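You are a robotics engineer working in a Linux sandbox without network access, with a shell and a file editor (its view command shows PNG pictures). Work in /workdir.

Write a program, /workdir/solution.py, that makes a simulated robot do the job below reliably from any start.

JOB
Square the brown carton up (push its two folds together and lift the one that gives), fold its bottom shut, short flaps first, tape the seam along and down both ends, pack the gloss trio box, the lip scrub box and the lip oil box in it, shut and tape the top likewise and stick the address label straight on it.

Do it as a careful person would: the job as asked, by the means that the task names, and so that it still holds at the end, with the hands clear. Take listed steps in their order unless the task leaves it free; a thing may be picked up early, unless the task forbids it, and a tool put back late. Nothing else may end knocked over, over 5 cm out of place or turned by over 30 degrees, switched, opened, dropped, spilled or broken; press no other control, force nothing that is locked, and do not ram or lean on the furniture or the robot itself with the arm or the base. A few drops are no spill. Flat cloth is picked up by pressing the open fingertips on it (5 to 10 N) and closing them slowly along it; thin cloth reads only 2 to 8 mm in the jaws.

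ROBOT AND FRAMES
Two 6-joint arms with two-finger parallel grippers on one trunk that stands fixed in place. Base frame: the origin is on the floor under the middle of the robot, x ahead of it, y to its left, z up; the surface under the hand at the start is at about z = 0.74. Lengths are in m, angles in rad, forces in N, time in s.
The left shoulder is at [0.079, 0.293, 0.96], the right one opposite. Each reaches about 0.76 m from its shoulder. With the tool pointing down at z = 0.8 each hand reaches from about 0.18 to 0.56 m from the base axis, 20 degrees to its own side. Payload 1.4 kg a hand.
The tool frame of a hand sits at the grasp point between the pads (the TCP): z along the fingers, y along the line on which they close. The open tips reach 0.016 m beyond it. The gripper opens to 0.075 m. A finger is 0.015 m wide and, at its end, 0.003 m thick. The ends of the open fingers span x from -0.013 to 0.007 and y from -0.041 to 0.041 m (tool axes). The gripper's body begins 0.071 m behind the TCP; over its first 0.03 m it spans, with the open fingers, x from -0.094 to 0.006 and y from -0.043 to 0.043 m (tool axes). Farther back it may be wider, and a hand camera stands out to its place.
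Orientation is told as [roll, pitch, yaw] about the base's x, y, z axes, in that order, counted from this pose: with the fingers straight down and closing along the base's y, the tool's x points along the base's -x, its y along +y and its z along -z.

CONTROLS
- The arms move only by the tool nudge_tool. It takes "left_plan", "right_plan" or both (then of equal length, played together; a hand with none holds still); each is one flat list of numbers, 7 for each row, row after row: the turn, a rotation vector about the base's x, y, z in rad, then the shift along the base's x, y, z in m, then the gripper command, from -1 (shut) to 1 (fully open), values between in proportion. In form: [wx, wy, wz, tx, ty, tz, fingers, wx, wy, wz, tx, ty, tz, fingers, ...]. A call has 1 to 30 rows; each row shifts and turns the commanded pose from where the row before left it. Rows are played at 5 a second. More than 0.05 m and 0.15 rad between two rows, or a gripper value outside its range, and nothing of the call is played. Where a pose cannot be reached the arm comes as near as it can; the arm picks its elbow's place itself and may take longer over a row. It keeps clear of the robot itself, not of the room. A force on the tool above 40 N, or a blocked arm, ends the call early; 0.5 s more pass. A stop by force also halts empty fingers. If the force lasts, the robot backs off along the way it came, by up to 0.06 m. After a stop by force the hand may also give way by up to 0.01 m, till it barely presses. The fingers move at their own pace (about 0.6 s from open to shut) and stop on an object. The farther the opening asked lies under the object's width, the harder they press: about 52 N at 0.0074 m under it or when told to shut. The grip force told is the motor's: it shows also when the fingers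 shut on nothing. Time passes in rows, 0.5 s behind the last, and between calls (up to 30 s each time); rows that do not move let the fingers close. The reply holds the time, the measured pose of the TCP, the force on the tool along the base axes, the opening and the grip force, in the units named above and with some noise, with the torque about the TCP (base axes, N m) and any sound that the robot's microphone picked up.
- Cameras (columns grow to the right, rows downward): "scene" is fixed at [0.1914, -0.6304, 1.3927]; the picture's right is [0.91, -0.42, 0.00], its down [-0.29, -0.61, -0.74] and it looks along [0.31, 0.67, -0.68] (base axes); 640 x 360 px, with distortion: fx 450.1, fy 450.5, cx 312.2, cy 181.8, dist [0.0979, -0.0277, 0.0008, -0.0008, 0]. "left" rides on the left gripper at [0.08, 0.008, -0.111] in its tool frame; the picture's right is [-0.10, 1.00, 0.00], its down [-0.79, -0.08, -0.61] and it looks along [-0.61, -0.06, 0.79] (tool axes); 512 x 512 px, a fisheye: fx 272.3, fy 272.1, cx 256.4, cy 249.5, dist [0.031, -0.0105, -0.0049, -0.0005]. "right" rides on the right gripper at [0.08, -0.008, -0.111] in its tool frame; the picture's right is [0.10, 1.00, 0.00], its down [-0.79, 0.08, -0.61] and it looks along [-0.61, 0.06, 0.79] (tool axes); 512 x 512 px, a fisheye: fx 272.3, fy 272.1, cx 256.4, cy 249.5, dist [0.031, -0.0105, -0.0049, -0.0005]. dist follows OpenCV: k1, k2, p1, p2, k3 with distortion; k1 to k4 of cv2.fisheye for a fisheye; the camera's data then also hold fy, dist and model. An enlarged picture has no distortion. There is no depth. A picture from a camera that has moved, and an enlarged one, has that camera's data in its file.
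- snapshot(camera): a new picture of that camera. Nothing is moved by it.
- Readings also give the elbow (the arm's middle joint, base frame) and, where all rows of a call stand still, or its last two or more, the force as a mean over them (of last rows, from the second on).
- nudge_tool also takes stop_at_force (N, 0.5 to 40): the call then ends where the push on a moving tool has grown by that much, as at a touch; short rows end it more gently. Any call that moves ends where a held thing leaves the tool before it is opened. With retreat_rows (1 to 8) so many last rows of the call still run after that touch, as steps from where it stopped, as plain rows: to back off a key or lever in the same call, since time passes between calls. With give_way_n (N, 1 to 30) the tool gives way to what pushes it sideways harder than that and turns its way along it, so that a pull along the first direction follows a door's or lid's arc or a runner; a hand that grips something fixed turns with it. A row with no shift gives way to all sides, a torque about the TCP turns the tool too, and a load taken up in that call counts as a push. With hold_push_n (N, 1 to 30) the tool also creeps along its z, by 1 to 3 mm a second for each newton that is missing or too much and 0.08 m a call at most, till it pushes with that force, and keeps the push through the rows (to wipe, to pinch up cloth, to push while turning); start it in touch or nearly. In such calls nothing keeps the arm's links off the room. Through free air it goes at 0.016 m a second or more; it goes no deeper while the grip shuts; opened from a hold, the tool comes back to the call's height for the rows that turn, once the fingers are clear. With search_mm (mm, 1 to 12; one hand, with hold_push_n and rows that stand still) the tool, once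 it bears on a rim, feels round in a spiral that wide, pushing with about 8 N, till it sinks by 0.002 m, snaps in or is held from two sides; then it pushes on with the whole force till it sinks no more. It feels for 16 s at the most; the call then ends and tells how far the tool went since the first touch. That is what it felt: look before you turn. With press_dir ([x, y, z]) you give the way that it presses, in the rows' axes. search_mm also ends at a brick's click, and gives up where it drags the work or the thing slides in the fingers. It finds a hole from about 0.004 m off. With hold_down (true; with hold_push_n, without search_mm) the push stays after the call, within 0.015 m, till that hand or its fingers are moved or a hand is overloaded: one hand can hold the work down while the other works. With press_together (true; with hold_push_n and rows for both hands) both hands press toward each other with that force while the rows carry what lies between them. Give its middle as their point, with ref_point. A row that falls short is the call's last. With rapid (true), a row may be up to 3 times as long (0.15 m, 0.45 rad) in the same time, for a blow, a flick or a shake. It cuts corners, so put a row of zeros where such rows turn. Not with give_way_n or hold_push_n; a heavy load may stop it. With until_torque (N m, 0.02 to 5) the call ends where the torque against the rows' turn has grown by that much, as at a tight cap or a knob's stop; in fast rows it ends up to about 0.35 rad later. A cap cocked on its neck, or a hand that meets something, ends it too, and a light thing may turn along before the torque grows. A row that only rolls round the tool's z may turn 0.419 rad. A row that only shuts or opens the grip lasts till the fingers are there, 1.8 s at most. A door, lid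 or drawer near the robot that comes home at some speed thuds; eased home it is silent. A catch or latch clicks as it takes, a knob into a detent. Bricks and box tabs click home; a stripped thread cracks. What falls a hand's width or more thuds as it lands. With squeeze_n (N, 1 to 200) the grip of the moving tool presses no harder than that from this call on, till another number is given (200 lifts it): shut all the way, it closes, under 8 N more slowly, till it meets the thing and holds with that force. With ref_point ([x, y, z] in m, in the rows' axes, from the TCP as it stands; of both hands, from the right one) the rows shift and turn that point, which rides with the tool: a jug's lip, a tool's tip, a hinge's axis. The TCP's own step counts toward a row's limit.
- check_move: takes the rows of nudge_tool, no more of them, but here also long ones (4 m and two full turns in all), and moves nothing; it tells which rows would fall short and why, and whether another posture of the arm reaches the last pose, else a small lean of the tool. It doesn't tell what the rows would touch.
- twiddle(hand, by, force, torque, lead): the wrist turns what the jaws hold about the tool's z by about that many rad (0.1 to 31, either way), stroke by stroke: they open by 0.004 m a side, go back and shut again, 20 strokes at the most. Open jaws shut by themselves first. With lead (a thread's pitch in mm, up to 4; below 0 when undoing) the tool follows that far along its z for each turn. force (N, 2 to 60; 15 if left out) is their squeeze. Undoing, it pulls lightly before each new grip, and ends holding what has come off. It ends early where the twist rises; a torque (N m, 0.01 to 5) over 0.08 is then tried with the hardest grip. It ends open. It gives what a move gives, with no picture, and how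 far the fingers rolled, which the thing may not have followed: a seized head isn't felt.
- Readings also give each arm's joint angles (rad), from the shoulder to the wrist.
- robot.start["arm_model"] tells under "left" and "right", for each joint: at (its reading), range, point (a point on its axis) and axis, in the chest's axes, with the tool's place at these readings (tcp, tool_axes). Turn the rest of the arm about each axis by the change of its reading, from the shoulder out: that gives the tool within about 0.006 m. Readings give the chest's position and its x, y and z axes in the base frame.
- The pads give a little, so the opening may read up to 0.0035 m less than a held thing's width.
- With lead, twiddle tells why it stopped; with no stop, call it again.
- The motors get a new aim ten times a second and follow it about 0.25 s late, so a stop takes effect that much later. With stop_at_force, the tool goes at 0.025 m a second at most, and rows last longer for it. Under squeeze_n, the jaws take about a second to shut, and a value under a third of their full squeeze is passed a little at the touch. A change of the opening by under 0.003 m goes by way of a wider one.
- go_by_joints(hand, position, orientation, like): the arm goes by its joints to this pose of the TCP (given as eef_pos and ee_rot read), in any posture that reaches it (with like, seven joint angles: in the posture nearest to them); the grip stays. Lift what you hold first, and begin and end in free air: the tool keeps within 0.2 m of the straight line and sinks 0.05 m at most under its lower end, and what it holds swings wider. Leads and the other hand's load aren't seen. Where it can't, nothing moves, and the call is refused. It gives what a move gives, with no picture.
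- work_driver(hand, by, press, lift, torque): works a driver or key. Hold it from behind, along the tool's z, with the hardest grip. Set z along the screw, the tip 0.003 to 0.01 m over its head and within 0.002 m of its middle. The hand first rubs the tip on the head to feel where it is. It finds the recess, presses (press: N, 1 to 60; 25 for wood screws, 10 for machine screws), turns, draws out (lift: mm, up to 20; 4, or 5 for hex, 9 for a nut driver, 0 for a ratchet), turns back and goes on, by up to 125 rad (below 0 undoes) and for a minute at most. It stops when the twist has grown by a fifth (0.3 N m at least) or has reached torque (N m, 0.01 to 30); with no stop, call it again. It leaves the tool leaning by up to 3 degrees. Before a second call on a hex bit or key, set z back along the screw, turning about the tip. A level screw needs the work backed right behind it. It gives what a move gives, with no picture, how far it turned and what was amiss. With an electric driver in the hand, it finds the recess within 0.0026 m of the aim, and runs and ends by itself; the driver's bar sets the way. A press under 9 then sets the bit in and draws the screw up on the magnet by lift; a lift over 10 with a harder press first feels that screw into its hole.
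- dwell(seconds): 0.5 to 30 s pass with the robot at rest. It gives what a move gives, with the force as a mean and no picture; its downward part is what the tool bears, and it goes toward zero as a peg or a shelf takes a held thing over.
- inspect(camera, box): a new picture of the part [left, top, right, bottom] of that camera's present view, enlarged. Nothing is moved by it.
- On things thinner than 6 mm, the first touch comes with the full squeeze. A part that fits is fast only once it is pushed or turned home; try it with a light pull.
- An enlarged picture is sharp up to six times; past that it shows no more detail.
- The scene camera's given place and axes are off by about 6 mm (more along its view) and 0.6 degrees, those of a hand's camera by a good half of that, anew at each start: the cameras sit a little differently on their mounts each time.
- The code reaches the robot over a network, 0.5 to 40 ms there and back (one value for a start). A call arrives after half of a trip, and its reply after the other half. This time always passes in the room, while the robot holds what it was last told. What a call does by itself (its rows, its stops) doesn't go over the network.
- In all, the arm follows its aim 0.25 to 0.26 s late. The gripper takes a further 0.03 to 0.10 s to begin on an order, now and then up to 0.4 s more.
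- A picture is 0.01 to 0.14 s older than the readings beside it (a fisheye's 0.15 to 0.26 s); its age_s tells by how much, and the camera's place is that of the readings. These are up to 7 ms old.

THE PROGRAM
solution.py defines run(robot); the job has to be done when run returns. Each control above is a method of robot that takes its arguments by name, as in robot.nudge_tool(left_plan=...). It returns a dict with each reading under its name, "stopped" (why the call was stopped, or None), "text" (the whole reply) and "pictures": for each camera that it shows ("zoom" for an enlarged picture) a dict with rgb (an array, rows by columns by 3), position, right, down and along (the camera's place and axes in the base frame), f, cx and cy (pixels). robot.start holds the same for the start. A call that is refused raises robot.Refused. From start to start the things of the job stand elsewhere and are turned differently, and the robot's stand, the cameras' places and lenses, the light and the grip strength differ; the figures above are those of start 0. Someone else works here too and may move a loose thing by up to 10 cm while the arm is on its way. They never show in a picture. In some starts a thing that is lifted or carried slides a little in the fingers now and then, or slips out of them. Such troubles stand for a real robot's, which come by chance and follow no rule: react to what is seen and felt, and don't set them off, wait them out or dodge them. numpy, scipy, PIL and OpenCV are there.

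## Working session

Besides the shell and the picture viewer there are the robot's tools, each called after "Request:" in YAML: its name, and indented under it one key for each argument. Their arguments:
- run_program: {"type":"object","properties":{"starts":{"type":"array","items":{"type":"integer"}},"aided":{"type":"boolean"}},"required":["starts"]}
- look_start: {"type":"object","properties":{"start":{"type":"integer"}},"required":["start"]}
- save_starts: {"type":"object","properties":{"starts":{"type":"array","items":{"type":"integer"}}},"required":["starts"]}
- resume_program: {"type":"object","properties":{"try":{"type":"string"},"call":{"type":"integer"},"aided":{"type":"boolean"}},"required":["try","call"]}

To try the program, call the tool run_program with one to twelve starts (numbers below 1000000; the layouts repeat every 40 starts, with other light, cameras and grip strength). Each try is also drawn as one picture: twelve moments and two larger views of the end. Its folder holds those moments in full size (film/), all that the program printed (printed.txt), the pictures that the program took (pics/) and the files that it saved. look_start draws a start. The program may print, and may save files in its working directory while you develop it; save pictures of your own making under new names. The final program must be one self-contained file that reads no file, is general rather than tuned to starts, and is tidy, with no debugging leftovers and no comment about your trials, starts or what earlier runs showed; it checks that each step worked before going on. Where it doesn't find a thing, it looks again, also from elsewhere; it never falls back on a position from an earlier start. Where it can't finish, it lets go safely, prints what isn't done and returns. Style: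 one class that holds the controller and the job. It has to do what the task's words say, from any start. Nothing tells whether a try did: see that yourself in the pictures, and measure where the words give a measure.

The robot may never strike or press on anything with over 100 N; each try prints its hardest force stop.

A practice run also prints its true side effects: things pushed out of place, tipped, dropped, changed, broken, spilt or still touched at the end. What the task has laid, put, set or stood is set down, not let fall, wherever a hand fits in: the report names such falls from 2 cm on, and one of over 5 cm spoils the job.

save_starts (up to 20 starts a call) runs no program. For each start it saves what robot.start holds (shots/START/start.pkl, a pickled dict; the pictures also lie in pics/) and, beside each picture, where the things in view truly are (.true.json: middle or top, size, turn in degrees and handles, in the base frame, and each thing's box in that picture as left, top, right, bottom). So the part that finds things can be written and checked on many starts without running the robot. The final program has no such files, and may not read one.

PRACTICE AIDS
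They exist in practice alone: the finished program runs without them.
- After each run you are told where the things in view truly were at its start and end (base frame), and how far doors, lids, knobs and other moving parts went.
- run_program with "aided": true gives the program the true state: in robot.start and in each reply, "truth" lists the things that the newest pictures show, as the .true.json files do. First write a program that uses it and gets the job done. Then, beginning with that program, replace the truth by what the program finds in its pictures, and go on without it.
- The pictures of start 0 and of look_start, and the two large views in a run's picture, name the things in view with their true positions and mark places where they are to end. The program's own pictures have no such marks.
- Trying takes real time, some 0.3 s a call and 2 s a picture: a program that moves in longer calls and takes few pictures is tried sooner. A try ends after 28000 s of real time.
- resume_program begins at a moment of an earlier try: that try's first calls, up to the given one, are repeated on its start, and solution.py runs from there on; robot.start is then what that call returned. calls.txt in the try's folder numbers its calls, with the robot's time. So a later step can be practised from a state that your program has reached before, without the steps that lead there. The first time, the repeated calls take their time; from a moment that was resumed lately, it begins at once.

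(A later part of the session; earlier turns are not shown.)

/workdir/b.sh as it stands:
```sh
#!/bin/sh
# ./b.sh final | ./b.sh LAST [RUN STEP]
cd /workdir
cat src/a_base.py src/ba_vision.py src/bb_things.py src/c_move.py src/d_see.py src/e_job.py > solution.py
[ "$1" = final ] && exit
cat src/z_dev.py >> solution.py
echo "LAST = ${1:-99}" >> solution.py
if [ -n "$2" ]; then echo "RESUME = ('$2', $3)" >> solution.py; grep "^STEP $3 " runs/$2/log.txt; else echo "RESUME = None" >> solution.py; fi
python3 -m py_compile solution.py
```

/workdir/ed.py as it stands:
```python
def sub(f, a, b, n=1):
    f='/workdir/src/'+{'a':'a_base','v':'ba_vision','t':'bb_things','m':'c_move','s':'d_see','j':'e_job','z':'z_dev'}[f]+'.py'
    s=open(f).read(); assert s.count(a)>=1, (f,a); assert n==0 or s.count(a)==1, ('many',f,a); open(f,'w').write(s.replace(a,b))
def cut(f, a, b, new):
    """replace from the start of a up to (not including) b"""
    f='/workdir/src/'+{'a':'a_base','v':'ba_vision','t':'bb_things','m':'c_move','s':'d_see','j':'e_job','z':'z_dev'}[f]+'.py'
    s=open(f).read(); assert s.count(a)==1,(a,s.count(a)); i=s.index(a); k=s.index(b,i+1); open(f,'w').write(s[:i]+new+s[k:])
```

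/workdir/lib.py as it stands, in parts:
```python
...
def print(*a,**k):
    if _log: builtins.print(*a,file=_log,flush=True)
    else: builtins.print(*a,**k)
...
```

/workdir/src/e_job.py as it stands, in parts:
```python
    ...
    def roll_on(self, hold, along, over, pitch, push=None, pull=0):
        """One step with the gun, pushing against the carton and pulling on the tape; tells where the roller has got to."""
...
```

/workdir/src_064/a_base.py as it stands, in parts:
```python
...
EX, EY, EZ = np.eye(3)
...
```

```bash
cd /workdir; sed -n 620,880p src/e_job.py
```

```text
        self.move({'left': [poke(beside, R, -EZ), holds[0]]}, .04)
        return holds

    def roll_on(self, hold, along, over, pitch, push=None, pull=0):
        """One step with the gun, pushing against the carton and pulling on the tape; tells where the roller has got to."""
        ahead = -self.carton.R[:, 0]
        force = np.zeros(3) + pull + (0 if push is None else push)
        way = self.gun_way(along, over, pitch, force)
        self.move({'right': way, 'left': hold._replace(force=hold.force - ahead * max(force @ ahead, force @ ahead / 2))}, .04, .3)
        self.check_hold('right')
        lag = self.lag('right', way.at)
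        if length(lag) > .045:
            raise Trouble('the tape gun is held up')
        self.trim('right', [] if push is None else [unit(push)], way.at)
        return along - lag @ ahead, over - lag[2]

    def lay_tape(self):
        """Rolls the tape up one end, along the seam and down the other end, and cuts it."""
        ahead, hold = -self.carton.R[:, 0], self.hold_long_flaps()
        for along in (-.165, -.15, -.138):
            self.roll_on(hold, along, -.05, 72)
        wall = self.roll_on(hold, -.1255, -.052, 72, ahead * 7)[0]
        wall = self.roll_on(hold, wall, -.054, 72, ahead * 9)[0]
        for over, push in ((-.044, 9), (-.034, 9), (-.024, 8), (-.013, 7), (-.003, 4)):
            self.roll_on(hold, wall, over, 72, ahead * push, EZ * 1.2)
        for past in (.021, .025, .03):
            self.roll_on(hold, wall, .01, 72, ahead, EZ * 2)
            self.roll_on(hold, wall + .004, .02, 72, None, EZ + ahead * .5)
            self.roll_on(hold, wall + past - .004, .018, 72, None, ahead)
            if self.roll_on(hold, wall + past, .012, 72, -EZ * 5, ahead * 1.5)[1] > 0:
                break
            self.roll_on(hold, wall, -.003, 72, ahead * 2, EZ * 1.2)
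        else:
            raise Trouble('the roller does not get over the edge of the carton')
        for along, pitch in ((-.097, 74), (-.083, 75), (-.065, 77), (-.045, 79), (-.025, 80)):
            self.roll_on(hold, along + wall + .1255, .012, pitch, -EZ * 7, ahead * 1.5)
        hold, on_seam = self.hold_taped_part()
        for along, pitch in ((0, 72), (.028, 63), (.05, 54), (.07, 47), (.09, 42)):
            along, top = self.roll_on(hold, along + wall + .1255, .012, pitch, -EZ * 7, ahead * 1.5)
        self.move({'left': [shifted(way._replace(force=None), EZ * lift) for way, lift in
                            ((hold, 0), (hold, .025), (on_seam, .025), (on_seam, 0))] + [hold := on_seam]}, .05)
        for aim in np.arange(along + .006, wall + .265, .006):
            along, over = self.roll_on(hold, aim, top, 40, -EZ * np.interp(aim - wall, (.235, .26), (5, 7)), ahead * 1.5)
            if over < top - .009:
                break
        self.heard, least = '', along - .015
        for depth, push in ((.024, 5), (.036, 6), (.048, 7), (.058, 7), (.066, 7)):
            along, over = self.roll_on(hold, max(along, least), min(top - depth, over), 40, -ahead * push, -EZ)
        for pitch in (48, 56, 64, 72):
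            if 'snap' not in self.heard:
                along, over = self.roll_on(hold, along, top - .065, pitch, -ahead * 3, -EZ)
        if 'snap' not in self.heard:
            raise Trouble('the tape is not cut')
        self.bias['right'] = np.zeros(6)
        self.move({'right': self.gun_way(along + .022, top - .062, 48)}, .06)
        self.move({'left': [self.wanted('left'), shifted(self.wanted('left'), EZ * .04)]})
        self.set_flaps('short', 90)
        self.rest('left')
        self.move({'right': [self.gun_way(along + .035, top - .045, 48), self.gun_way(along + .035, .05, 55)]}, .08)

    def tape(self):
        """Tapes the upper end, once more if the tape has gaps, and lays the gun down."""
        for tries in range(3):
            if self.carton.flaps[0, 2:].min() > 72:
                if self.is_taped():
                    break
                if self.passes > 1:
                    print('Not done: the tape has gaps.')
                    break
            self.rest('left')
            self.take_gun()
            self.go('right', self.gun_way(-.18, -.03, 72), .6)
            self.see_gun_in_hand()
            self.move({'right': self.gun_way(-.175, -.042, 72)}, .04)
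            self.settle('right')
            self.passes += 1
            self.lay_tape()
            self.put('right', self.held['right'].origin)
            self.see_carton([self.carton._replace(flaps=vec(STAGES[-2], self.carton.flaps[1]))], flaps=(.1, .1, 6, 6))
        else:
            raise Trouble('the tape does not hold')
        self.set_flaps('long', 90)
        if not tries:
            self.put_gun_back()
        self.passes = 0

    # ------------------------------------------------------------ packing and labelling

    def stow(self, name, grasp, off=None):
        """Lays the box that is held in the carton, or takes up one that lies `off` beside its place there and sets it right.

        The hand passes the flaps' rim with its broad palm first, then with its camera.
        """
        (c, R, _, _), across = self.carton, STOWAGE[name][0]
        lean_axis, rim = np.cross(unit(at_height(c - ARMS['left'].root, 0)), EZ), c[2] + .05 + FLAP

        def path(option):
            last = on(stowed(self.carton, name, option[1]), grasp, .02)
            return [Way(at_height(last.p + last.R[:, 0] * ahead - R[:, 1] * across * inward, max(rim + height, last.p[2])),
                        turn(lean_axis * option[0] * share * DEG) @ last.R, grasp.grip)
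                    for height, ahead, inward, share in ((.055, .01, .5, 1), (-.02, .02, .5, .5), (-.075, .02, .5, 0),
                                                         (-.088, -.008, .3, 0), (-.125, -.008, 0, 0))]

        option = self.choose('left', list(product((0, 10, 20, 30), symmetries(name))), path, ('carton', name))
        ways, goal = path(option), stowed(self.carton, name, option[1])
        self.arrive('left', ways[0], .6)
        self.check_hold('left')
        try:
            self.move({'left': ways[1:3]}, .08)
            if self.lag('left')[2] < -.014:
                raise Trouble('the hand meets the rim of the carton')
            self.trim('left')
            self.move({'left': ways[3:]}, .06)
            if self.lag('left')[2] < -.014:
                raise Trouble(f'the {name} meets something on its way down')
            if off is not None:
                box = goal._replace(c=goal.c + off)
                for lift, speed in ((.022, .06), (-.002, .03)):
                    self.trim('left')
                    self.move({'left': on(box, grasp, lift)}, speed)
                self.jaws('left', -1)
                self.hold('left', name, box, grasp)
            self.set_down('left', goal)
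        finally:
            ways = [way._replace(grip=None) for way in (*ways, on(goal, grasp, .02))]
            self.move({'left': [way for way in ways[:0:-1] if way.p[2] > self.pose('left').p[2]] + ways[:1]})

    def pack(self, name):
        """Lays a box in the carton; the one on top has to lie in the middle, so that the short flaps can pass it."""
        if length(self.room[name].c - self.carton.c) > .15 or self.see_packed(name) is None:
            self.place_carton('packing')
            self.rest('right')
            self.fetch(name)
            self.stow(name, self.held['left'].grasp)
        for tries in range(3):
            self.see_carton()
            if (off := self.see_packed(name)) is None:
                raise Trouble(f'the {name} is not seen in the carton')
            if tries == 2 or abs(off @ self.carton.R[:, 0] + .001) < .005:
                break
            self.rest('right')
            self.stow(name, grasps_on(name, (0,))[0]._replace(grip=opening(2 * THINGS[name].half[1] + .015)), off)
        del self.room[name]

    def label(self):
        """Takes the label off its feeder by the free end, lays it on the carton's top and presses it down."""
        self.rest('right')
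        feeder = self.locate('label feeder', 'left')

        def pinch(R, back, lift=0, grip=0):
            return tip(feeder.c + feeder.R @ (LABEL.c - EY * (.043 + back)) + EZ * lift, feeder.R @ R, grip)

        def lay(R, angle, lift=0):
            edge = place.c + place.R[:, 0] * .057
            return tip(edge + mix(-place.R[:, 0], EZ, angle) * .1 + EZ * lift, place.R @ yawed(-90) @ R, -1)

        place = Box(self.carton.c + self.carton.R @ vec(0, .032, TOP), self.carton.R, THINGS['label'].half)
        R = self.choose('left', [frame_zy(mix(EY, -EZ, pitch), EZ * k) for pitch in (27, 22, 33) for k in (1, -1)],
                        lambda R: [pinch(R, .04), pinch(R, 0), pinch(R, 0, .09), lay(R, 42, .05), lay(R, 5)],
                        ('label feeder', 'carton upper'))
        self.go('left', pinch(R, .045))
        self.move({'left': pinch(R, .03)}, .04)
        self.settle('left')
        self.move({'left': [pinch(R, 0), pinch(R, -.002, .007, -.5)]}, .03)
        self.jaws('left', -1)
        self.move({'left': [pinch(R, -back, lift, -1) for back, lift in ((.003, .02), (.01, .05), (.02, .09), (0, .15))]}, .04)
        self.move({'left': lay(R, 42, .06)}, .08, .4)
        self.settle('left')
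        for angle, lift in ((42, .015), (36, 0), (20, 0), (5, 0)):
            self.move({'left': lay(R, angle, lift)}, .03)
            self.trim('left', [] if lift else [EZ])
        u, f, _ = place.R.T
        Q = self.choose('right', fan(f * .5 - u * .3 - EZ, f), lambda Q: [
            poke(place.c + u * along + EZ * lift, Q, -EZ) for along, lift in ((.01, .04), (.01, 0), (.04, 0))], ('carton upper',))

        def dab(along, across):
            p = place.c + u * along + f * across
            return [poke(p + EZ * .02, Q, -EZ), poke(p, Q, -EZ), poke(p, Q, -EZ, -EZ * 6)]

        self.arrive('right', shifted(dab(.01, 0)[0], EZ * .02))
        self.move({'right': dab(.01, 0)}, .04)
        self.jaws('left', -.7)
        self.move({'left': [shifted(self.wanted('left'), shift) for shift in (-u * .03, EZ * .04 - u * .06)]}, .03)
        self.rest('left')
        last = dab(.01, 0)
        for spot in ((.042, .02), (.042, -.02), (-.012, -.02), (-.012, .02), (-.043, .02), (-.043, -.02)):
            self.move({'right': last[1::-1] + dab(*spot)}, .06, rest=2)
            last = dab(*spot)
        self.move({'right': last[1::-1] + [shifted(last[0], EZ * .03)]})
        self.check_label(place)

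    def check_label(self, place):
        self.room['label'] = place
        for h in ('right', 'left', 'right'):
            off = self.recognize('label', [self.look(h, corners(place), (0, 40), ['label'])])
            if off is not None and abs(wrap(yaw_of(self.room['label'].R[:, 0] @ place.R), 180)) < 5:
                return
        if off is None:
            raise Trouble('the label is not seen on the carton')
        print('Not done: the label does not lie straight.')

    # ------------------------------------------------------------ the job

    def steps(self):
        def shut(end):
            return [(f"fold the {end}'s short flaps", self.fold_short_flaps), (f"fold the {end}'s long flaps", self.fold_long_flaps),
                    (f'tape the {end}', self.tape)]

        return [('find the things', self.survey), ('make room', self.make_room), ('square the carton up', self.square),
                ('stand the carton bottom up', self.stand_up), *shut('bottom'),
                ('turn the carton over', self.turn_over),
                *[(f'pack the {name}', lambda name=name: self.pack(name)) for name in BOXES], *shut('top'),
                ('put the tape gun back', self.put_gun_back), ('stick the label on', self.label)]

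    def withdraw(self):
        """Backs the hands off, puts back what they hold and brings them to rest."""
        for h in HANDS:
            with suppress(Trouble):
                self.check_hold(h)
            self.stay(h, -1 if self.held[h] else opening(self.width(h) + .012))
            p, R = self.pose(h)[:2]
            with suppress(Trouble):
                self.jaws(h, self.target[h].grip)
                if self.clearance(h, self.target[h].q, ignore=('arm',)) < .02:
                    self.move({h: Way(p + EZ * .04 - R[:, 2] * .03, R)}, .06)
        for h in sorted(HANDS, key=lambda h: bool(self.held[h])):
            for _ in range(3):
                with suppress(Trouble):
                    self.check_hold(h)
                    if self.held[h]:
                        self.put(h, self.held[h].origin)
                    self.rest(h)
                    break

    def attempt(self, name, step):
        for _ in range(7):
            try:
                step()
                return True
            except (Trouble, ValueError, self.robot.Refused) as trouble:
                print(f'Trying to {name}: {trouble}.')
            self.withdraw()
            if any(self.held.values()):
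                break
            if self.carton:
                with suppress(Trouble):
                    self.see_carton([self.carton._replace(flaps=vec(stage, self.carton.flaps[1])) for stage in STAGES], 6, 12)
        return False

    def work(self):
        steps = self.steps()
        while steps and self.attempt(*steps[0]):
            steps.pop(0)
        self.withdraw()
        if steps:
            print('Not done:', '; '.join(name for name, _ in steps))


def run(robot):
    Packer(robot).work()
```

```bash
cd /workdir; cat > lint.py <<'E'
import ast,re,sys,collections
src=''.join(open('src/'+f).read() for f in 'a_base.py ba_vision.py bb_things.py c_move.py d_see.py e_job.py'.split())
t=ast.parse(src)
names=collections.Counter()
for n in ast.walk(t):
    if isinstance(n,ast.Name) and isinstance(n.ctx,ast.Load): names[n.id]+=1
    if isinstance(n,ast.Attribute) and isinstance(n.ctx,ast.Load): names[n.attr]+=1
for n in ast.walk(t):
    if isinstance(n,(ast.FunctionDef,ast.ClassDef)) and not names[n.name]: print('unused def',n.name)
    if isinstance(n,(ast.Import,ast.ImportFrom)):
        for a in n.names:
            if not names[(a.asname or a.name)]: print('unused import',a.name)
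    if isinstance(n,ast.Attribute) and isinstance(n.ctx,ast.Store) and not names[n.attr]: print('unused attr',n.attr)
for n in t.body:
    if isinstance(n,ast.Assign):
        for x in ast.walk(n):
            if isinstance(x,ast.Name) and isinstance(x.ctx,ast.Store) and not names[x.id]: print('unused const',x.id)
for n in ast.walk(t):
    if isinstance(n,ast.FunctionDef):
        loads={x.id for x in ast.walk(n) if isinstance(x,ast.Name) and isinstance(x.ctx,ast.Load)}
        st={x.id for x in ast.walk(n) if isinstance(x,ast.Name) and isinstance(x.ctx,ast.Store)}|{a.arg for a in n.args.args}
        u=st-loads-{'_','self'}
        if u: print('unused in',n.name,u)
print('classes',[n.name for n in ast.walk(t) if isinstance(n,ast.ClassDef)])
L=[len(l) for l in src.split('\n')]
print('lines',len(L),'max',max(L),{k:sum(l>k for l in L) for k in (100,120,130,135,140)})
E
python3 lint.py; grep -n '#' src/a_base.py src/ba_vision.py src/bb_things.py src/c_move.py src/d_see.py | cut -c1-200; sleep 120; cat v/dr.txt; cat v/d1.txt v/d2.txt | cut -c1-150
```

```text
unused def run
unused def __init__
unused const _
unused in model {'eye'}
unused in model {'eye'}
classes ['Trouble', 'Packer']
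lines 2224 max 146 {100: 284, 120: 75, 130: 16, 135: 4, 140: 1}
src/a_base.py:27:# ---------------------------------------------------------------- geometry
src/a_base.py:112:# ---------------------------------------------------------------- the arms
src/a_base.py:114:# Where an arm's first joint lies, and the axes of its mount.
src/a_base.py:131:# A waypoint: pose of the TCP, grip command, and the force that the tool is to exert at its point `at`.
src/a_base.py:133:# A joint target: angles, the side on which each joint's friction lies, the wrench to exert, grip command.
src/a_base.py:135:# What a hand holds: its name, where it lay, the grasp in its frame, the balls that cover it in the tool's frame, its weight.
src/ba_vision.py:3:# ---------------------------------------------------------------- seeing
src/ba_vision.py:6:# A hand camera's picture (logarithmic colours, nan where the robot hides the scene) and its arm's joint readings.
src/ba_vision.py:8:# Points along edges, the stretch that each stands for, the way to the edge's bright side, and its kind.
src/ba_vision.py:10:# Fitted parameters and cameras, the information on both, and for each view how much edge each point lies on.
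src/ba_vision.py:16:# Brightness, red over green and green over blue against the table's wood, and the spread of brightness and hue.
src/ba_vision.py:20:# What glare makes of the glossy ones.
src/bb_things.py:3:# ---------------------------------------------------------------- the things
src/bb_things.py:5:# Half the size of a thing that stands on the table, its colours, its coloured rectangles, the turns at which it is sought,
src/bb_things.py:6:# and a function that gives its edges and solids for an eye; all in its own frame.
src/bb_things.py:8:# A level rectangle of one colour; a framed one has another colour all round it.
src/bb_things.py:73:# The set-up carton: the middle of its walls; its axes, along its long walls, across them and along the tube; how far
src/bb_things.py:74:# it is off square; and the angles of the two short and the two long flaps, at the upper and at the lower end.
src/bb_things.py:77:# The flap that each hand folds.
src/bb_things.py:79:# The angles of an end's flaps at the stages of shutting it.
src/bb_things.py:201:# Balls that cover the flat carton, and these with the room that squaring it up takes.
src/bb_things.py:205:# Where a kind of work is best done: a place or that of other work, the carton's yaw, balls that cover the room that it takes,
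src/bb_things.py:206:# the least distance from the table's edge, and the greatest from the left arm's root.
src/bb_things.py:212:# The table, as far as it might reach, and the robot's own trunk.
src/bb_things.py:215:# Balls that cover a small box and the hand over it.
src/bb_things.py:217:# Where each hand works most easily.
src/bb_things.py:219:# The leans of the hand that packs a box, of the hand that only moves it, and of one that pinches a flap.
src/bb_things.py:223:# Where each box lies in the carton: across it, and over its floor.
src/bb_things.py:225:# Azimuth and pitch of the pictures that give the overview.
src/c_move.py:21:    # ------------------------------------------------------------ moving
src/d_see.py:3:    # ------------------------------------------------------------ looking
== layout 6
   spots {'squar': '39,-17', 'short': '39,-1', 'long ': '35,-20', 'packi': '39,0'}
   slide flat carton 332,-288 -152 -> 390,-170 ['-16,0/38/90', '16,9/10/-90'] {'label feeder': -15}
      ! meet:989 right {'trunk': -13} j 3 13
      ! roll:1730 right {'trunk': -6} j 3 6
      ! roll:1733 right {} j 4 0
      roll -0.1 18 (33, 1, 5) (47, 1, 65)
   slide lip oil box 682,16 -44 -> 646,98 ['2,-1/53/0'] {}
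      pair beside_gun:1935 100,11 gap 9
      ! roll_on:1972 right {'trunk': -8} j 3 1
      ! lay_tape:2018 right {'trunk': -10} j 3 3
      ! lay_tape:2022 right {'trunk': -11} j 3 7
      ! label:2146 left {'trunk': -7} j 5 50
   sim 1269 calls 519
== layout 9
   spots {'squar': '40,-14', 'short': '39,-1', 'long ': '35,-10', 'packi': '39,0'}
   slide flat carton 383,-270 -106 -> 400,-140 ['-16,0/10/90', '16,0/10/0'] {'leaflet': -6, 'label feeder': -6}
      ! roll_on:1972 right {'mast': -7} j 5 35
      ! lay_tape:2018 right {'mast': -11} j 3 30
      ! lay_tape:2022 right {'mast': -23} j 5 34
      ! meet:989 right {'trunk': -8} j 3 0
      ! roll:1730 right {'trunk': -16} j 3 -3
      ! roll:1733 right {'trunk': -8} j 3 -2
      roll -0.14 18 (40, 1, 15) (40, -1, 55)
   slide lip scrub box 708,58 -84 -> 684,145 ['1,0/53/0'] {}
   slide lip scrub box 684,145 -84 -> 644,226 ['1,1/48/0'] {'lip oil box': 7}
   sim 1247 calls 509
== layout 6
   spots {'squar': '39,-17', 'short': '39,-1', 'long ': '35,-20', 'packi': '39,0'}
   slide flat carton 332,-288 -152 -> 390,-170 ['-16,0/38/90', '16,9/10/-90'] {'label feeder': -15}
      ! meet:989 right {'trunk': -13} j 3 13
      ! roll:1730 right {'trunk': -6} j 3 6
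      ! roll:1733 right {} j 4 0
      roll -0.1 18 (33, 1, 5) (47, 1, 65)
   slide lip oil box 682,16 -44 -> 646,98 ['2,-1/53/0'] {}
      pair beside_gun:1935 100,11 gap 9
      ! roll_on:1972 right {'trunk': -8} j 3 1
      ! lay_tape:2018 right {'trunk': -10} j 3 3
      ! lay_tape:2022 right {'trunk': -11} j 3 7
      ! label:2146 left {'trunk': -7} j 5 50
   sim 1269 calls 519
== layout 9
   spots {'squar': '40,-14', 'short': '39,-1', 'long ': '35,-10', 'packi': '39,0'}
   slide flat carton 383,-270 -106 -> 400,-140 ['-16,0/10/90', '16,0/10/0'] {'leaflet': -6, 'label feeder': -6}
      ! roll_on:1972 right {'mast': -7} j 5 35
      ! lay_tape:2018 right {'mast': -11} j 3 30
      ! lay_tape:2022 right {'mast': -23} j 5 34
      ! meet:989 right {'trunk': -8} j 3 0
      ! roll:1730 right {'trunk': -16} j 3 -3
      ! roll:1733 right {'trunk': -8} j 3 -2
      roll -0.14 18 (40, 1, 15) (40, -1, 55)
   slide lip scrub box 708,58 -84 -> 684,145 ['1,0/53/0'] {}
   slide lip scrub box 684,145 -84 -> 644,226 ['1,1/48/0'] {'lip oil box': 7}
   sim 1247 calls 509
```

```bash
cd /workdir; python3 - <<'E'
from ed import *
sub('j',"""        for along in (-.165, -.15, -.138):
            self.roll_on(hold, along, -.05, 72)
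        wall = self.roll_on(hold, -.1255, -.052, 72, ahead * 7)[0]
        wall = self.roll_on(hold, wall, -.054, 72, ahead * 9)[0]
        for over, push in ((-.044, 9), (-.034, 9), (-.024, 8), (-.013, 7), (-.003, 4)):
            self.roll_on(hold, wall, over, 72, ahead * push, EZ * 1.2)
""","""        start = -.054 if self.carton.flaps[1].min() > 60 else -.066
        for along in (-.165, -.15, -.138):
            self.roll_on(hold, along, start + .004, 72)
        wall = self.roll_on(hold, -.1255, start + .002, 72, ahead * 7)[0]
        wall = self.roll_on(hold, wall, start, 72, ahead * 9)[0]
        for over, push in ((-.055, 9), (-.044, 9), (-.034, 9), (-.024, 8), (-.013, 7), (-.003, 4)):
            if over > start:
                self.roll_on(hold, wall, over, 72, ahead * push, EZ * 1.2)
""")
E
./b.sh 99; rm -rf src_065; cp -r src src_065
```

```text
(no output)
```

Request:
run_program:
  starts: [486,489,488,505,508,481,482,484,487,490,492,494]
  aided: true

```text
start 486: the program ran to its end; ended at 574 s after 307 calls; force stops 7, the hardest at 43 N; side effects: none; picture: runs/065_start486/film.png
truly, at the start (base frame, m): brown carton middle [0.402, -0.25, 0.742], turned -152.0 degrees; gloss trio box middle [0.494, -0.018, 0.753], turned -98.0 degrees; brown carton inside top [0.381, -0.211, 0.823], turned -152.0 degrees; lip scrub box middle [0.534, 0.155, 0.76], turned -117.0 degrees; lip oil box middle [0.682, 0.016, 0.756], turned -44.0 degrees; address label middle [0.615, -0.132, 0.815], turned -131.0 degrees; brown carton front bottom flap middle [0.359, -0.17, 0.742], turned to 0.0 degrees (shut 90.0, open 0.0); brown carton left bottom flap middle [0.387, -0.159, 0.748], turned to 0.0 degrees (shut 90.0, open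 0.0); brown carton back bottom flap middle [0.218, -0.246, 0.751], turned to 0.0 degrees (shut 90.0, open 0.0); brown carton left wall middle [0.429, -0.236, 0.748], turned to 2.0 degrees (shut 90.0, open 0.0); brown carton back wall middle [0.261, -0.326, 0.751], turned to 178.0 degrees (shut 90.0, open 0.0); brown carton right bottom flap middle [0.193, -0.263, 0.745], turned to -0.0 degrees (shut 90.0, open 0.0); brown carton front top flap middle [0.446, -0.33, 0.742], turned to 0.0 degrees (shut 90.0, open 0.0); brown carton left top flap middle [0.47, -0.312, 0.748], turned to 0.0 degrees (shut 90.0, open 0.0); brown carton back top flap middle [0.305, -0.406, 0.751], turned to 0.0 degrees (shut 90.0, open 0.0); label feeder middle [0.635, -0.149, 0.777], turned -131.0 degrees
truly, at the end (base frame, m): gloss trio box middle [0.565, 0.241, 0.753], turned -6.0 degrees; brown carton inside top [0.369, -0.163, 0.824], turned -124.0 degrees; lip scrub box middle [0.534, 0.155, 0.76], turned -117.0 degrees; lip oil box middle [0.682, 0.016, 0.756], turned -44.0 degrees; address label middle [0.617, -0.13, 0.815], turned -132.0 degrees; brown carton back wall middle [0.316, -0.32, 0.751], turned to 178.0 degrees (shut 90.0, open 0.0); brown carton back top flap middle [0.391, -0.371, 0.751], turned to 0.3 degrees (shut 90.0, open 0.0); brown carton back bottom flap middle [0.24, -0.268, 0.751], turned to 0.0 degrees (shut 90.0, open 0.0); red tape gun middle [0.05, -0.506, 0.769], turned -24.0 degrees; brown carton front top flap middle [0.481, -0.239, 0.742], turned to -0.0 degrees (shut 90.0, open 0.0); brown carton left wall middle [0.423, -0.163, 0.748], turned to 2.0 degrees (shut 90.0, open 0.0); brown carton left top flap middle [0.495, -0.212, 0.749], turned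 to -0.8 degrees (shut 90.0, open 0.0); brown carton front bottom flap middle [0.33, -0.136, 0.742], turned to -0.0 degrees (shut 90.0, open 0.0); brown carton left bottom flap middle [0.351, -0.114, 0.748], turned to 0.4 degrees (shut 90.0, open 0.0); carton leaflet middle [0.678, -0.44, 0.873], turned -139.0 degrees
truly, parts that move: brown carton front bottom flap turns from 90 (shut) to 0 (open) degrees: 0 at the start, -0.1 to 0.1 on the way, -0 at the end; brown carton left bottom flap turns from 90 (shut) to 0 (open) degrees: 0 at the start, 0 to 0.4 on the way, 0.4 at the end; brown carton back bottom flap turns from 90 (shut) to 0 (open) degrees: 0 at the start, 0 to 0 on the way, 0 at the end; brown carton left wall turns from 90 (shut) to 0 (open) degrees: 2 at the start, 2 to 2 on the way, 2 at the end; brown carton back wall turns from 90 (shut) to 0 (open) degrees: 178 at the start, 178 to 178 on the way, 178 at the end; brown carton right bottom flap turns from 90 (shut) to 0 (open) degrees: -0 at the start, -0 to 0.1 on the way, 0.1 at the end; brown carton front top flap turns from 90 (shut) to 0 (open) degrees: 0 at the start, -0.1 to 1.5 on the way, -0 at the end; brown carton left top flap turns from 90 (shut) to 0 (open) degrees: 0 at the start, -1.2 to 0 on the way, -0.8 at the end
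Trying to square the carton up: a move was stopped (stopped in row 4 (right hand): the force on the tool passed its limit at 40 N (the readings are from after the stop); the commanded pose is now the measured one).
Trying to square the carton up: a move was stopped (stopped in row 3 (right hand): the force on the tool passed its limit at 41 N (the readings are from after the stop); the commanded pose is now the measured one).
Trying to square the carton up: a move was stopped (stopped in row 3 (right hand): the force on the tool passed its limit at 43 N (the readings are from after the stop); the commanded pose is now the measured one).
Trying to square the carton up: a move was stopped (stopped in row 2 (right hand): the force on the tool passed its limit at 43 N (the readings are from after the stop); the commanded pose is now the measured one).
Trying to square the carton up: a move was stopped (stopped in row 5 (left hand): the force on the tool passed its limit at 40 N (the readings are from after the stop); the commanded pose is now the measured one).
Trying to square the carton up: a move was stopped (stopped in row 3 (right hand): the force on the tool passed its limit at 40 N (the readings are from after the stop); the commanded pose is now the measured one).
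Trying to square the carton up: a move was stopped (stopped in row 2 (right hand): the force on the tool passed its limit at 41 N (the readings are from after the stop); the commanded pose is now the measured one).
Not done: square the carton up; stand the carton bottom up; fold the bottom's short flaps; fold the bottom's long flaps; tape the bottom; turn the carton over; pack the gloss trio box; pack the lip scrub box; pack the lip oil box; fold the top's short flaps; fold the top's long flaps; tape the top; put the tape gun back; stick the label on

start 489: the program ran to its end; ended at 2730 s after 1324 calls; force stops 7, the hardest at 40 N; side effects: none; picture: runs/065_start489/film.png
truly, at the start (base frame, m): brown carton middle [0.405, -0.193, 0.742], turned -106.0 degrees; gloss trio box middle [0.393, 0.04, 0.753], turned -165.0 degrees; brown carton inside top [0.362, -0.181, 0.823], turned -106.0 degrees; lip scrub box middle [0.708, 0.058, 0.76], turned -84.0 degrees; lip oil box middle [0.542, 0.107, 0.756], turned -148.0 degrees; address label middle [0.63, -0.117, 0.815], turned -135.0 degrees; brown carton back bottom flap middle [0.273, -0.322, 0.751], turned to 0.0 degrees (shut 90.0, open 0.0); brown carton front bottom flap middle [0.317, -0.168, 0.742], turned to 0.0 degrees (shut 90.0, open 0.0); brown carton back wall middle [0.361, -0.347, 0.751], turned to 178.0 degrees (shut 90.0, open 0.0); brown carton left bottom flap middle [0.329, -0.14, 0.748], turned to 0.0 degrees (shut 90.0, open 0.0); brown carton left wall middle [0.413, -0.164, 0.748], turned to 2.0 degrees (shut 90.0, open 0.0); brown carton back top flap middle [0.449, -0.372, 0.751], turned to 0.0 degrees (shut 90.0, open 0.0); brown carton front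 top flap middle [0.493, -0.218, 0.742], turned to 0.0 degrees (shut 90.0, open 0.0); brown carton left top flap middle [0.497, -0.188, 0.748], turned to 0.0 degrees (shut 90.0, open 0.0); carton leaflet middle [0.554, -0.551, 0.873], turned -134.0 degrees; label feeder middle [0.648, -0.136, 0.777], turned -135.0 degrees
truly, at the end (base frame, m): brown carton middle [0.371, -0.141, 0.792], turned 158.0 degrees; address label middle [0.412, -0.034, 0.845], turned -111.0 degrees; carton leaflet middle [0.554, -0.551, 0.873], turned -134.0 degrees; brown carton front top flap middle [0.386, -0.103, 0.843], turned to 90.0 degrees (shut 90.0, open 0.0); red tape gun middle [0.07, -0.552, 0.769], turned -31.0 degrees; brown carton right top flap middle [0.333, -0.037, 0.839], turned to 89.7 degrees (shut 90.0, open 0.0); brown carton back top flap middle [0.412, -0.025, 0.843], turned to 89.8 degrees (shut 90.0, open 0.0); brown carton back wall middle [0.427, 0.013, 0.792], turned to 91.7 degrees (shut 90.0, open 0.0); brown carton right wall middle [0.295, -0.022, 0.792], turned to 88.3 degrees (shut 90.0, open 0.0); brown carton left top flap middle [0.465, -0.092, 0.839], turned to 89.7 degrees (shut 90.0, open 0.0); brown carton left wall middle [0.503, -0.106, 0.792], turned to 88.3 degrees (shut 90.0, open 0.0)
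truly, parts that move: brown carton back bottom flap turns from 90 (shut) to 0 (open) degrees: 0 at the start, -3.5 to 90.5 on the way, 90 at the end; brown carton front bottom flap turns from 90 (shut) to 0 (open) degrees: 0 at the start, -1.8 to 90.6 on the way, 90 at the end; brown carton back wall turns from 90 (shut) to 0 (open) degrees: 178 at the start, 45 to 178 on the way, 91.7 at the end; brown carton left bottom flap turns from 90 (shut) to 0 (open) degrees: 0 at the start, 0 to 154 on the way, 89.7 at the end; brown carton left wall turns from 90 (shut) to 0 (open) degrees: 2 at the start, 2 to 135 on the way, 88.3 at the end; brown carton back top flap turns from 90 (shut) to 0 (open) degrees: 0 at the start, -31.8 to 89.8 on the way, 89.8 at the end; brown carton front top flap turns from 90 (shut) to 0 (open) degrees: 0 at the start, -28.3 to 90.4 on the way, 90 at the end; brown carton left top flap turns from 90 (shut) to 0 (open) degrees: 0 at the start, 0 to 147 on the way, 89.7 at the end
Trying to make room: the lip oil box is not in the jaws.
Trying to tape the bottom: a move was stopped (stopped in row 1 (right hand): the force on the tool passed its limit at 40 N (the readings are from after the stop); the commanded pose is now the measured one).
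Trying to tape the bottom: a move was stopped (stopped in row 1 (right hand): the force on the tool passed its limit at 40 N (the readings are from after the stop); the commanded pose is now the measured one).
Trying to tape the bottom: a move was stopped (stopped in row 1 (right hand): the force on the tool passed its limit at 40 N (the readings are from after the stop); the commanded pose is now the measured one).
Trying to tape the bottom: a move was stopped (stopped in row 1 (right hand): the force on the tool passed its limit at 40 N (the readings are from after the stop); the commanded pose is now the measured one).
Trying to tape the bottom: a move was stopped (stopped in row 1 (right hand): the force on the tool passed its limit at 40 N (the readings are from after the stop); the commanded pose is now the measured one).
Trying to pack the lip scrub box: the lip scrub box does not come within reach.
Trying to pack the lip scrub box: the lip scrub box does not come within reach.
Trying to fold the top's long flaps: the long flaps spring back too far.
Trying to tape the top: the tape gun is held up.
Trying to tape the top: the tape gun is held up.
Not done: the tape has gaps.
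Trying to tape the top: a move was stopped (stopped in row 1 (right hand): the force on the tool passed its limit at 40 N (the readings are from after the stop); the commanded pose is now the measured one).
Not done: the tape has gaps.

start 488: the program ran to its end; ended at 1647 s after 781 calls; force stops 0; side effects: none; picture: runs/065_start488/film.png
truly, at the start (base frame, m): brown carton middle [0.407, -0.22, 0.742], turned -120.0 degrees; gloss trio box middle [0.462, 0.332, 0.753], turned -105.0 degrees; brown carton inside top [0.369, -0.198, 0.823], turned -120.0 degrees; lip scrub box middle [0.434, 0.039, 0.76], turned -53.0 degrees; lip oil box middle [0.261, 0.144, 0.756], turned 89.0 degrees; address label middle [0.542, 0.126, 0.815], turned -80.0 degrees; brown carton front bottom flap middle [0.328, -0.175, 0.742], turned to 0.0 degrees (shut 90.0, open 0.0); brown carton left bottom flap middle [0.346, -0.15, 0.748], turned to 0.0 degrees (shut 90.0, open 0.0); brown carton left wall middle [0.422, -0.193, 0.748], turned to 2.0 degrees (shut 90.0, open 0.0); brown carton back bottom flap middle [0.249, -0.314, 0.751], turned to 0.0 degrees (shut 90.0, open 0.0); brown carton back wall middle [0.329, -0.359, 0.751], turned to 178.0 degrees (shut 90.0, open 0.0); brown carton right bottom flap middle [0.238, -0.342, 0.745], turned to -0.0 degrees (shut 90.0, open 0.0); brown carton left top flap middle [0.498, -0.237, 0.748], turned to 0.0 degrees (shut 90.0, open 0.0); brown carton right wall middle [0.314, -0.385, 0.745], turned to 2.0 degrees (shut 90.0, open 0.0); brown carton front top flap middle [0.487, -0.265, 0.742], turned to 0.0 degrees (shut 90.0, open 0.0); brown carton back top flap middle [0.408, -0.404, 0.751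], turned to 0.0 degrees (shut 90.0, open 0.0)
truly, at the end (base frame, m): brown carton middle [0.362, -0.173, 0.792], turned 148.0 degrees; address label middle [0.428, -0.074, 0.845], turned -121.0 degrees; red tape gun middle [0.42, -0.573, 0.769], turned 16.0 degrees; brown carton front top flap middle [0.383, -0.138, 0.843], turned to 90.2 degrees (shut 90.0, open 0.0); brown carton left top flap middle [0.469, -0.141, 0.835], turned to 95.8 degrees (shut 90.0, open 0.0); label feeder middle [0.568, 0.131, 0.777], turned -80.0 degrees; brown carton right top flap middle [0.346, -0.068, 0.839], turned to 90.7 degrees (shut 90.0, open 0.0); brown carton right wall middle [0.312, -0.046, 0.792], turned to 92.0 degrees (shut 90.0, open 0.0); brown carton left wall middle [0.503, -0.163, 0.792], turned to 92.0 degrees (shut 90.0, open 0.0); brown carton front bottom flap middle [0.383, -0.138, 0.742], turned to 90.0 degrees (shut 90.0, open 0.0); brown carton back top flap middle [0.432, -0.071, 0.843], turned to 90.3 degrees (shut 90.0, open 0.0); brown carton back wall middle [0.453, -0.037, 0.792], turned to 88.0 degrees (shut 90.0, open 0.0)
truly, parts that move: brown carton front bottom flap turns from 90 (shut) to 0 (open) degrees: 0 at the start, -1.8 to 90.6 on the way, 90 at the end; brown carton left bottom flap turns from 90 (shut) to 0 (open) degrees: 0 at the start, 0 to 151.7 on the way, 89.7 at the end; brown carton left wall turns from 90 (shut) to 0 (open) degrees: 2 at the start, 2 to 135 on the way, 92 at the end; brown carton back bottom flap turns from 90 (shut) to 0 (open) degrees: 0 at the start, -3 to 90.4 on the way, 90 at the end; brown carton back wall turns from 90 (shut) to 0 (open) degrees: 178 at the start, 45 to 178 on the way, 88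 at the end; brown carton right bottom flap turns from 90 (shut) to 0 (open) degrees: -0 at the start, -0.1 to 157.9 on the way, 89.7 at the end; brown carton left top flap turns from 90 (shut) to 0 (open) degrees: 0 at the start, -0.9 to 158.1 on the way, 95.8 at the end; brown carton right wall turns from 90 (shut) to 0 (open) degrees: 2 at the start, 2 to 135 on the way, 92 at the end
Trying to square the carton up: a move was stopped (stopped in row 7 (left hand): the arm was blocked (hand on something outside); the commanded pose is now the measured one).

start 505: the program ran to its end; ended at 1636 s after 785 calls; force stops 0; side effects: none; picture: runs/065_start505/film.png
truly, at the start (base frame, m): gloss trio box middle [0.346, 0.186, 0.753], turned -108.0 degrees; brown carton inside top [0.515, -0.149, 0.823], turned -109.0 degrees; lip scrub box middle [0.508, 0.306, 0.76], turned -149.0 degrees; lip oil box middle [0.493, 0.09, 0.756], turned -104.0 degrees; address label middle [0.635, 0.208, 0.815], turned -99.0 degrees; brown carton front bottom flap middle [0.471, -0.134, 0.742], turned to 0.0 degrees (shut 90.0, open 0.0); brown carton left bottom flap middle [0.484, -0.107, 0.748], turned to 0.0 degrees (shut 90.0, open 0.0); brown carton back bottom flap middle [0.42, -0.285, 0.751], turned to 0.0 degrees (shut 90.0, open 0.0); brown carton right bottom flap middle [0.414, -0.315, 0.745], turned to -0.0 degrees (shut 90.0, open 0.0); brown carton left wall middle [0.567, -0.135, 0.748], turned to 2.0 degrees (shut 90.0, open 0.0); brown carton back wall middle [0.507, -0.315, 0.751], turned to 178.0 degrees (shut 90.0, open 0.0); brown carton right wall middle [0.497, -0.343, 0.745], turned to 2.0 degrees (shut 90.0, open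 0.0); label feeder middle [0.661, 0.204, 0.777], turned -99.0 degrees; brown carton left top flap middle [0.65, -0.162, 0.748], turned to 0.0 degrees (shut 90.0, open 0.0); brown carton front top flap middle [0.644, -0.192, 0.742], turned to 0.0 degrees (shut 90.0, open 0.0); brown carton back top flap middle [0.593, -0.344, 0.751], turned to 0.0 degrees (shut 90.0, open 0.0)
truly, at the end (base frame, m): brown carton middle [0.384, -0.118, 0.792], turned 147.0 degrees; address label middle [0.441, -0.021, 0.845], turned -123.0 degrees; brown carton right top flap middle [0.369, -0.011, 0.839], turned to 90.4 degrees (shut 90.0, open 0.0); brown carton right wall middle [0.335, 0.012, 0.792], turned to 90.0 degrees (shut 90.0, open 0.0); brown carton back top flap middle [0.451, -0.015, 0.843], turned to 90.3 degrees (shut 90.0, open 0.0); red tape gun middle [0.506, -0.546, 0.769], turned -16.0 degrees; brown carton back wall middle [0.473, 0.019, 0.792], turned to 90.0 degrees (shut 90.0, open 0.0); brown carton front top flap middle [0.406, -0.084, 0.843], turned to 90.2 degrees (shut 90.0, open 0.0); brown carton left top flap middle [0.488, -0.088, 0.839], turned to 90.0 degrees (shut 90.0, open 0.0); label feeder middle [0.66, 0.204, 0.777], turned -99.0 degrees; brown carton left wall middle [0.522, -0.11, 0.792], turned to 90.0 degrees (shut 90.0, open 0.0); brown carton front bottom flap middle [0.406, -0.084, 0.742], turned to 90.0 degrees (shut 90.0, open 0.0)
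truly, parts that move: brown carton front bottom flap turns from 90 (shut) to 0 (open) degrees: 0 at the start, -1.7 to 90.6 on the way, 90 at the end; brown carton left bottom flap turns from 90 (shut) to 0 (open) degrees: 0 at the start, 0 to 154.9 on the way, 89.7 at the end; brown carton back bottom flap turns from 90 (shut) to 0 (open) degrees: 0 at the start, -5.1 to 90.5 on the way, 90 at the end; brown carton right bottom flap turns from 90 (shut) to 0 (open) degrees: -0 at the start, -0 to 154.9 on the way, 89.7 at the end; brown carton left wall turns from 90 (shut) to 0 (open) degrees: 2 at the start, 2 to 131.2 on the way, 90 at the end; brown carton back wall turns from 90 (shut) to 0 (open) degrees: 178 at the start, 48.8 to 178 on the way, 90 at the end; brown carton right wall turns from 90 (shut) to 0 (open) degrees: 2 at the start, 2 to 131.2 on the way, 90 at the end; brown carton left top flap turns from 90 (shut) to 0 (open) degrees: 0 at the start, -0.3 to 137 on the way, 90 at the end

start 508: the program ran to its end; ended at 1853 s after 909 calls; force stops 1, the hardest at 40 N; side effects: none; picture: runs/065_start508/film.png
truly, at the start (base frame, m): brown carton middle [0.486, -0.142, 0.742], turned -78.0 degrees; gloss trio box middle [0.347, 0.011, 0.753], turned -84.0 degrees; brown carton inside top [0.442, -0.151, 0.823], turned -78.0 degrees; lip scrub box middle [0.488, 0.105, 0.76], turned -94.0 degrees; lip oil box middle [0.376, 0.152, 0.756], turned 118.0 degrees; address label middle [0.589, 0.131, 0.815], turned -105.0 degrees; brown carton left bottom flap middle [0.394, -0.131, 0.748], turned to 0.0 degrees (shut 90.0, open 0.0); brown carton front bottom flap middle [0.397, -0.161, 0.742], turned to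 0.0 degrees (shut 90.0, open 0.0); brown carton back bottom flap middle [0.431, -0.317, 0.751], turned to 0.0 degrees (shut 90.0, open 0.0); brown carton left wall middle [0.479, -0.112, 0.748], turned to 2.0 degrees (shut 90.0, open 0.0); brown carton right bottom flap middle [0.441, -0.346, 0.745], turned to -0.0 degrees (shut 90.0, open 0.0); label feeder middle [0.615, 0.124, 0.777], turned -105.0 degrees; brown carton back wall middle [0.52, -0.298, 0.751], turned to 178.0 degrees (shut 90.0, open 0.0); brown carton left top flap middle [0.565, -0.094, 0.748], turned to 0.0 degrees (shut 90.0, open 0.0); brown carton front top flap middle [0.575, -0.122, 0.742], turned to 0.0 degrees (shut 90.0, open 0.0); brown carton back top flap middle [0.609, -0.278, 0.751], turned to 0.0 degrees (shut 90.0, open 0.0)
truly, at the end (base frame, m): brown carton middle [0.384, -0.156, 0.792], turned 150.0 degrees; address label middle [0.443, -0.056, 0.845], turned -120.0 degrees; red tape gun middle [0.496, -0.482, 0.769], turned 16.0 degrees; brown carton front top flap middle [0.404, -0.12, 0.843], turned to 90.2 degrees (shut 90.0, open 0.0); brown carton left top flap middle [0.49, -0.121, 0.838], turned to 91.3 degrees (shut 90.0, open 0.0); brown carton right top flap middle [0.365, -0.052, 0.839], turned to 90.2 degrees (shut 90.0, open 0.0); brown carton right wall middle [0.331, -0.03, 0.792], turned to 92.0 degrees (shut 90.0, open 0.0); brown carton back top flap middle [0.451, -0.052, 0.843], turned to 90.3 degrees (shut 90.0, open 0.0); brown carton back wall middle [0.471, -0.017, 0.792], turned to 88.0 degrees (shut 90.0, open 0.0); brown carton left wall middle [0.524, -0.143, 0.792], turned to 92.0 degrees (shut 90.0, open 0.0); label feeder middle [0.615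, 0.124, 0.777], turned -105.0 degrees
truly, parts that move: brown carton left bottom flap turns from 90 (shut) to 0 (open) degrees: 0 at the start, -0.3 to 158.6 on the way, 89.7 at the end; brown carton front bottom flap turns from 90 (shut) to 0 (open) degrees: 0 at the start, -28 to 90.5 on the way, 90 at the end; brown carton back bottom flap turns from 90 (shut) to 0 (open) degrees: 0 at the start, -27.8 to 90.4 on the way, 90 at the end; brown carton left wall turns from 90 (shut) to 0 (open) degrees: 2 at the start, 2 to 130.2 on the way, 92 at the end; brown carton right bottom flap turns from 90 (shut) to 0 (open) degrees: -0 at the start, -0 to 147.1 on the way, 89.7 at the end; brown carton back wall turns from 90 (shut) to 0 (open) degrees: 178 at the start, 49.8 to 178 on the way, 88 at the end; brown carton left top flap turns from 90 (shut) to 0 (open) degrees: 0 at the start, -0.4 to 151.3 on the way, 91.3 at the end; brown carton front top flap turns from 90 (shut) to 0 (open) degrees: 0 at the start, -30 to 90.3 on the way, 90.2 at the end
Trying to square the carton up: a move was stopped (stopped in row 3 (right hand): the force on the tool passed its limit at 40 N (the readings are from after the stop); the commanded pose is now the measured one).
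Trying to fold the bottom's long flaps: a long flap does not go down.

start 481: the program ran to its end; ended at 1527 s after 749 calls; force stops 0; side effects: none; picture: runs/065_start481/film.png
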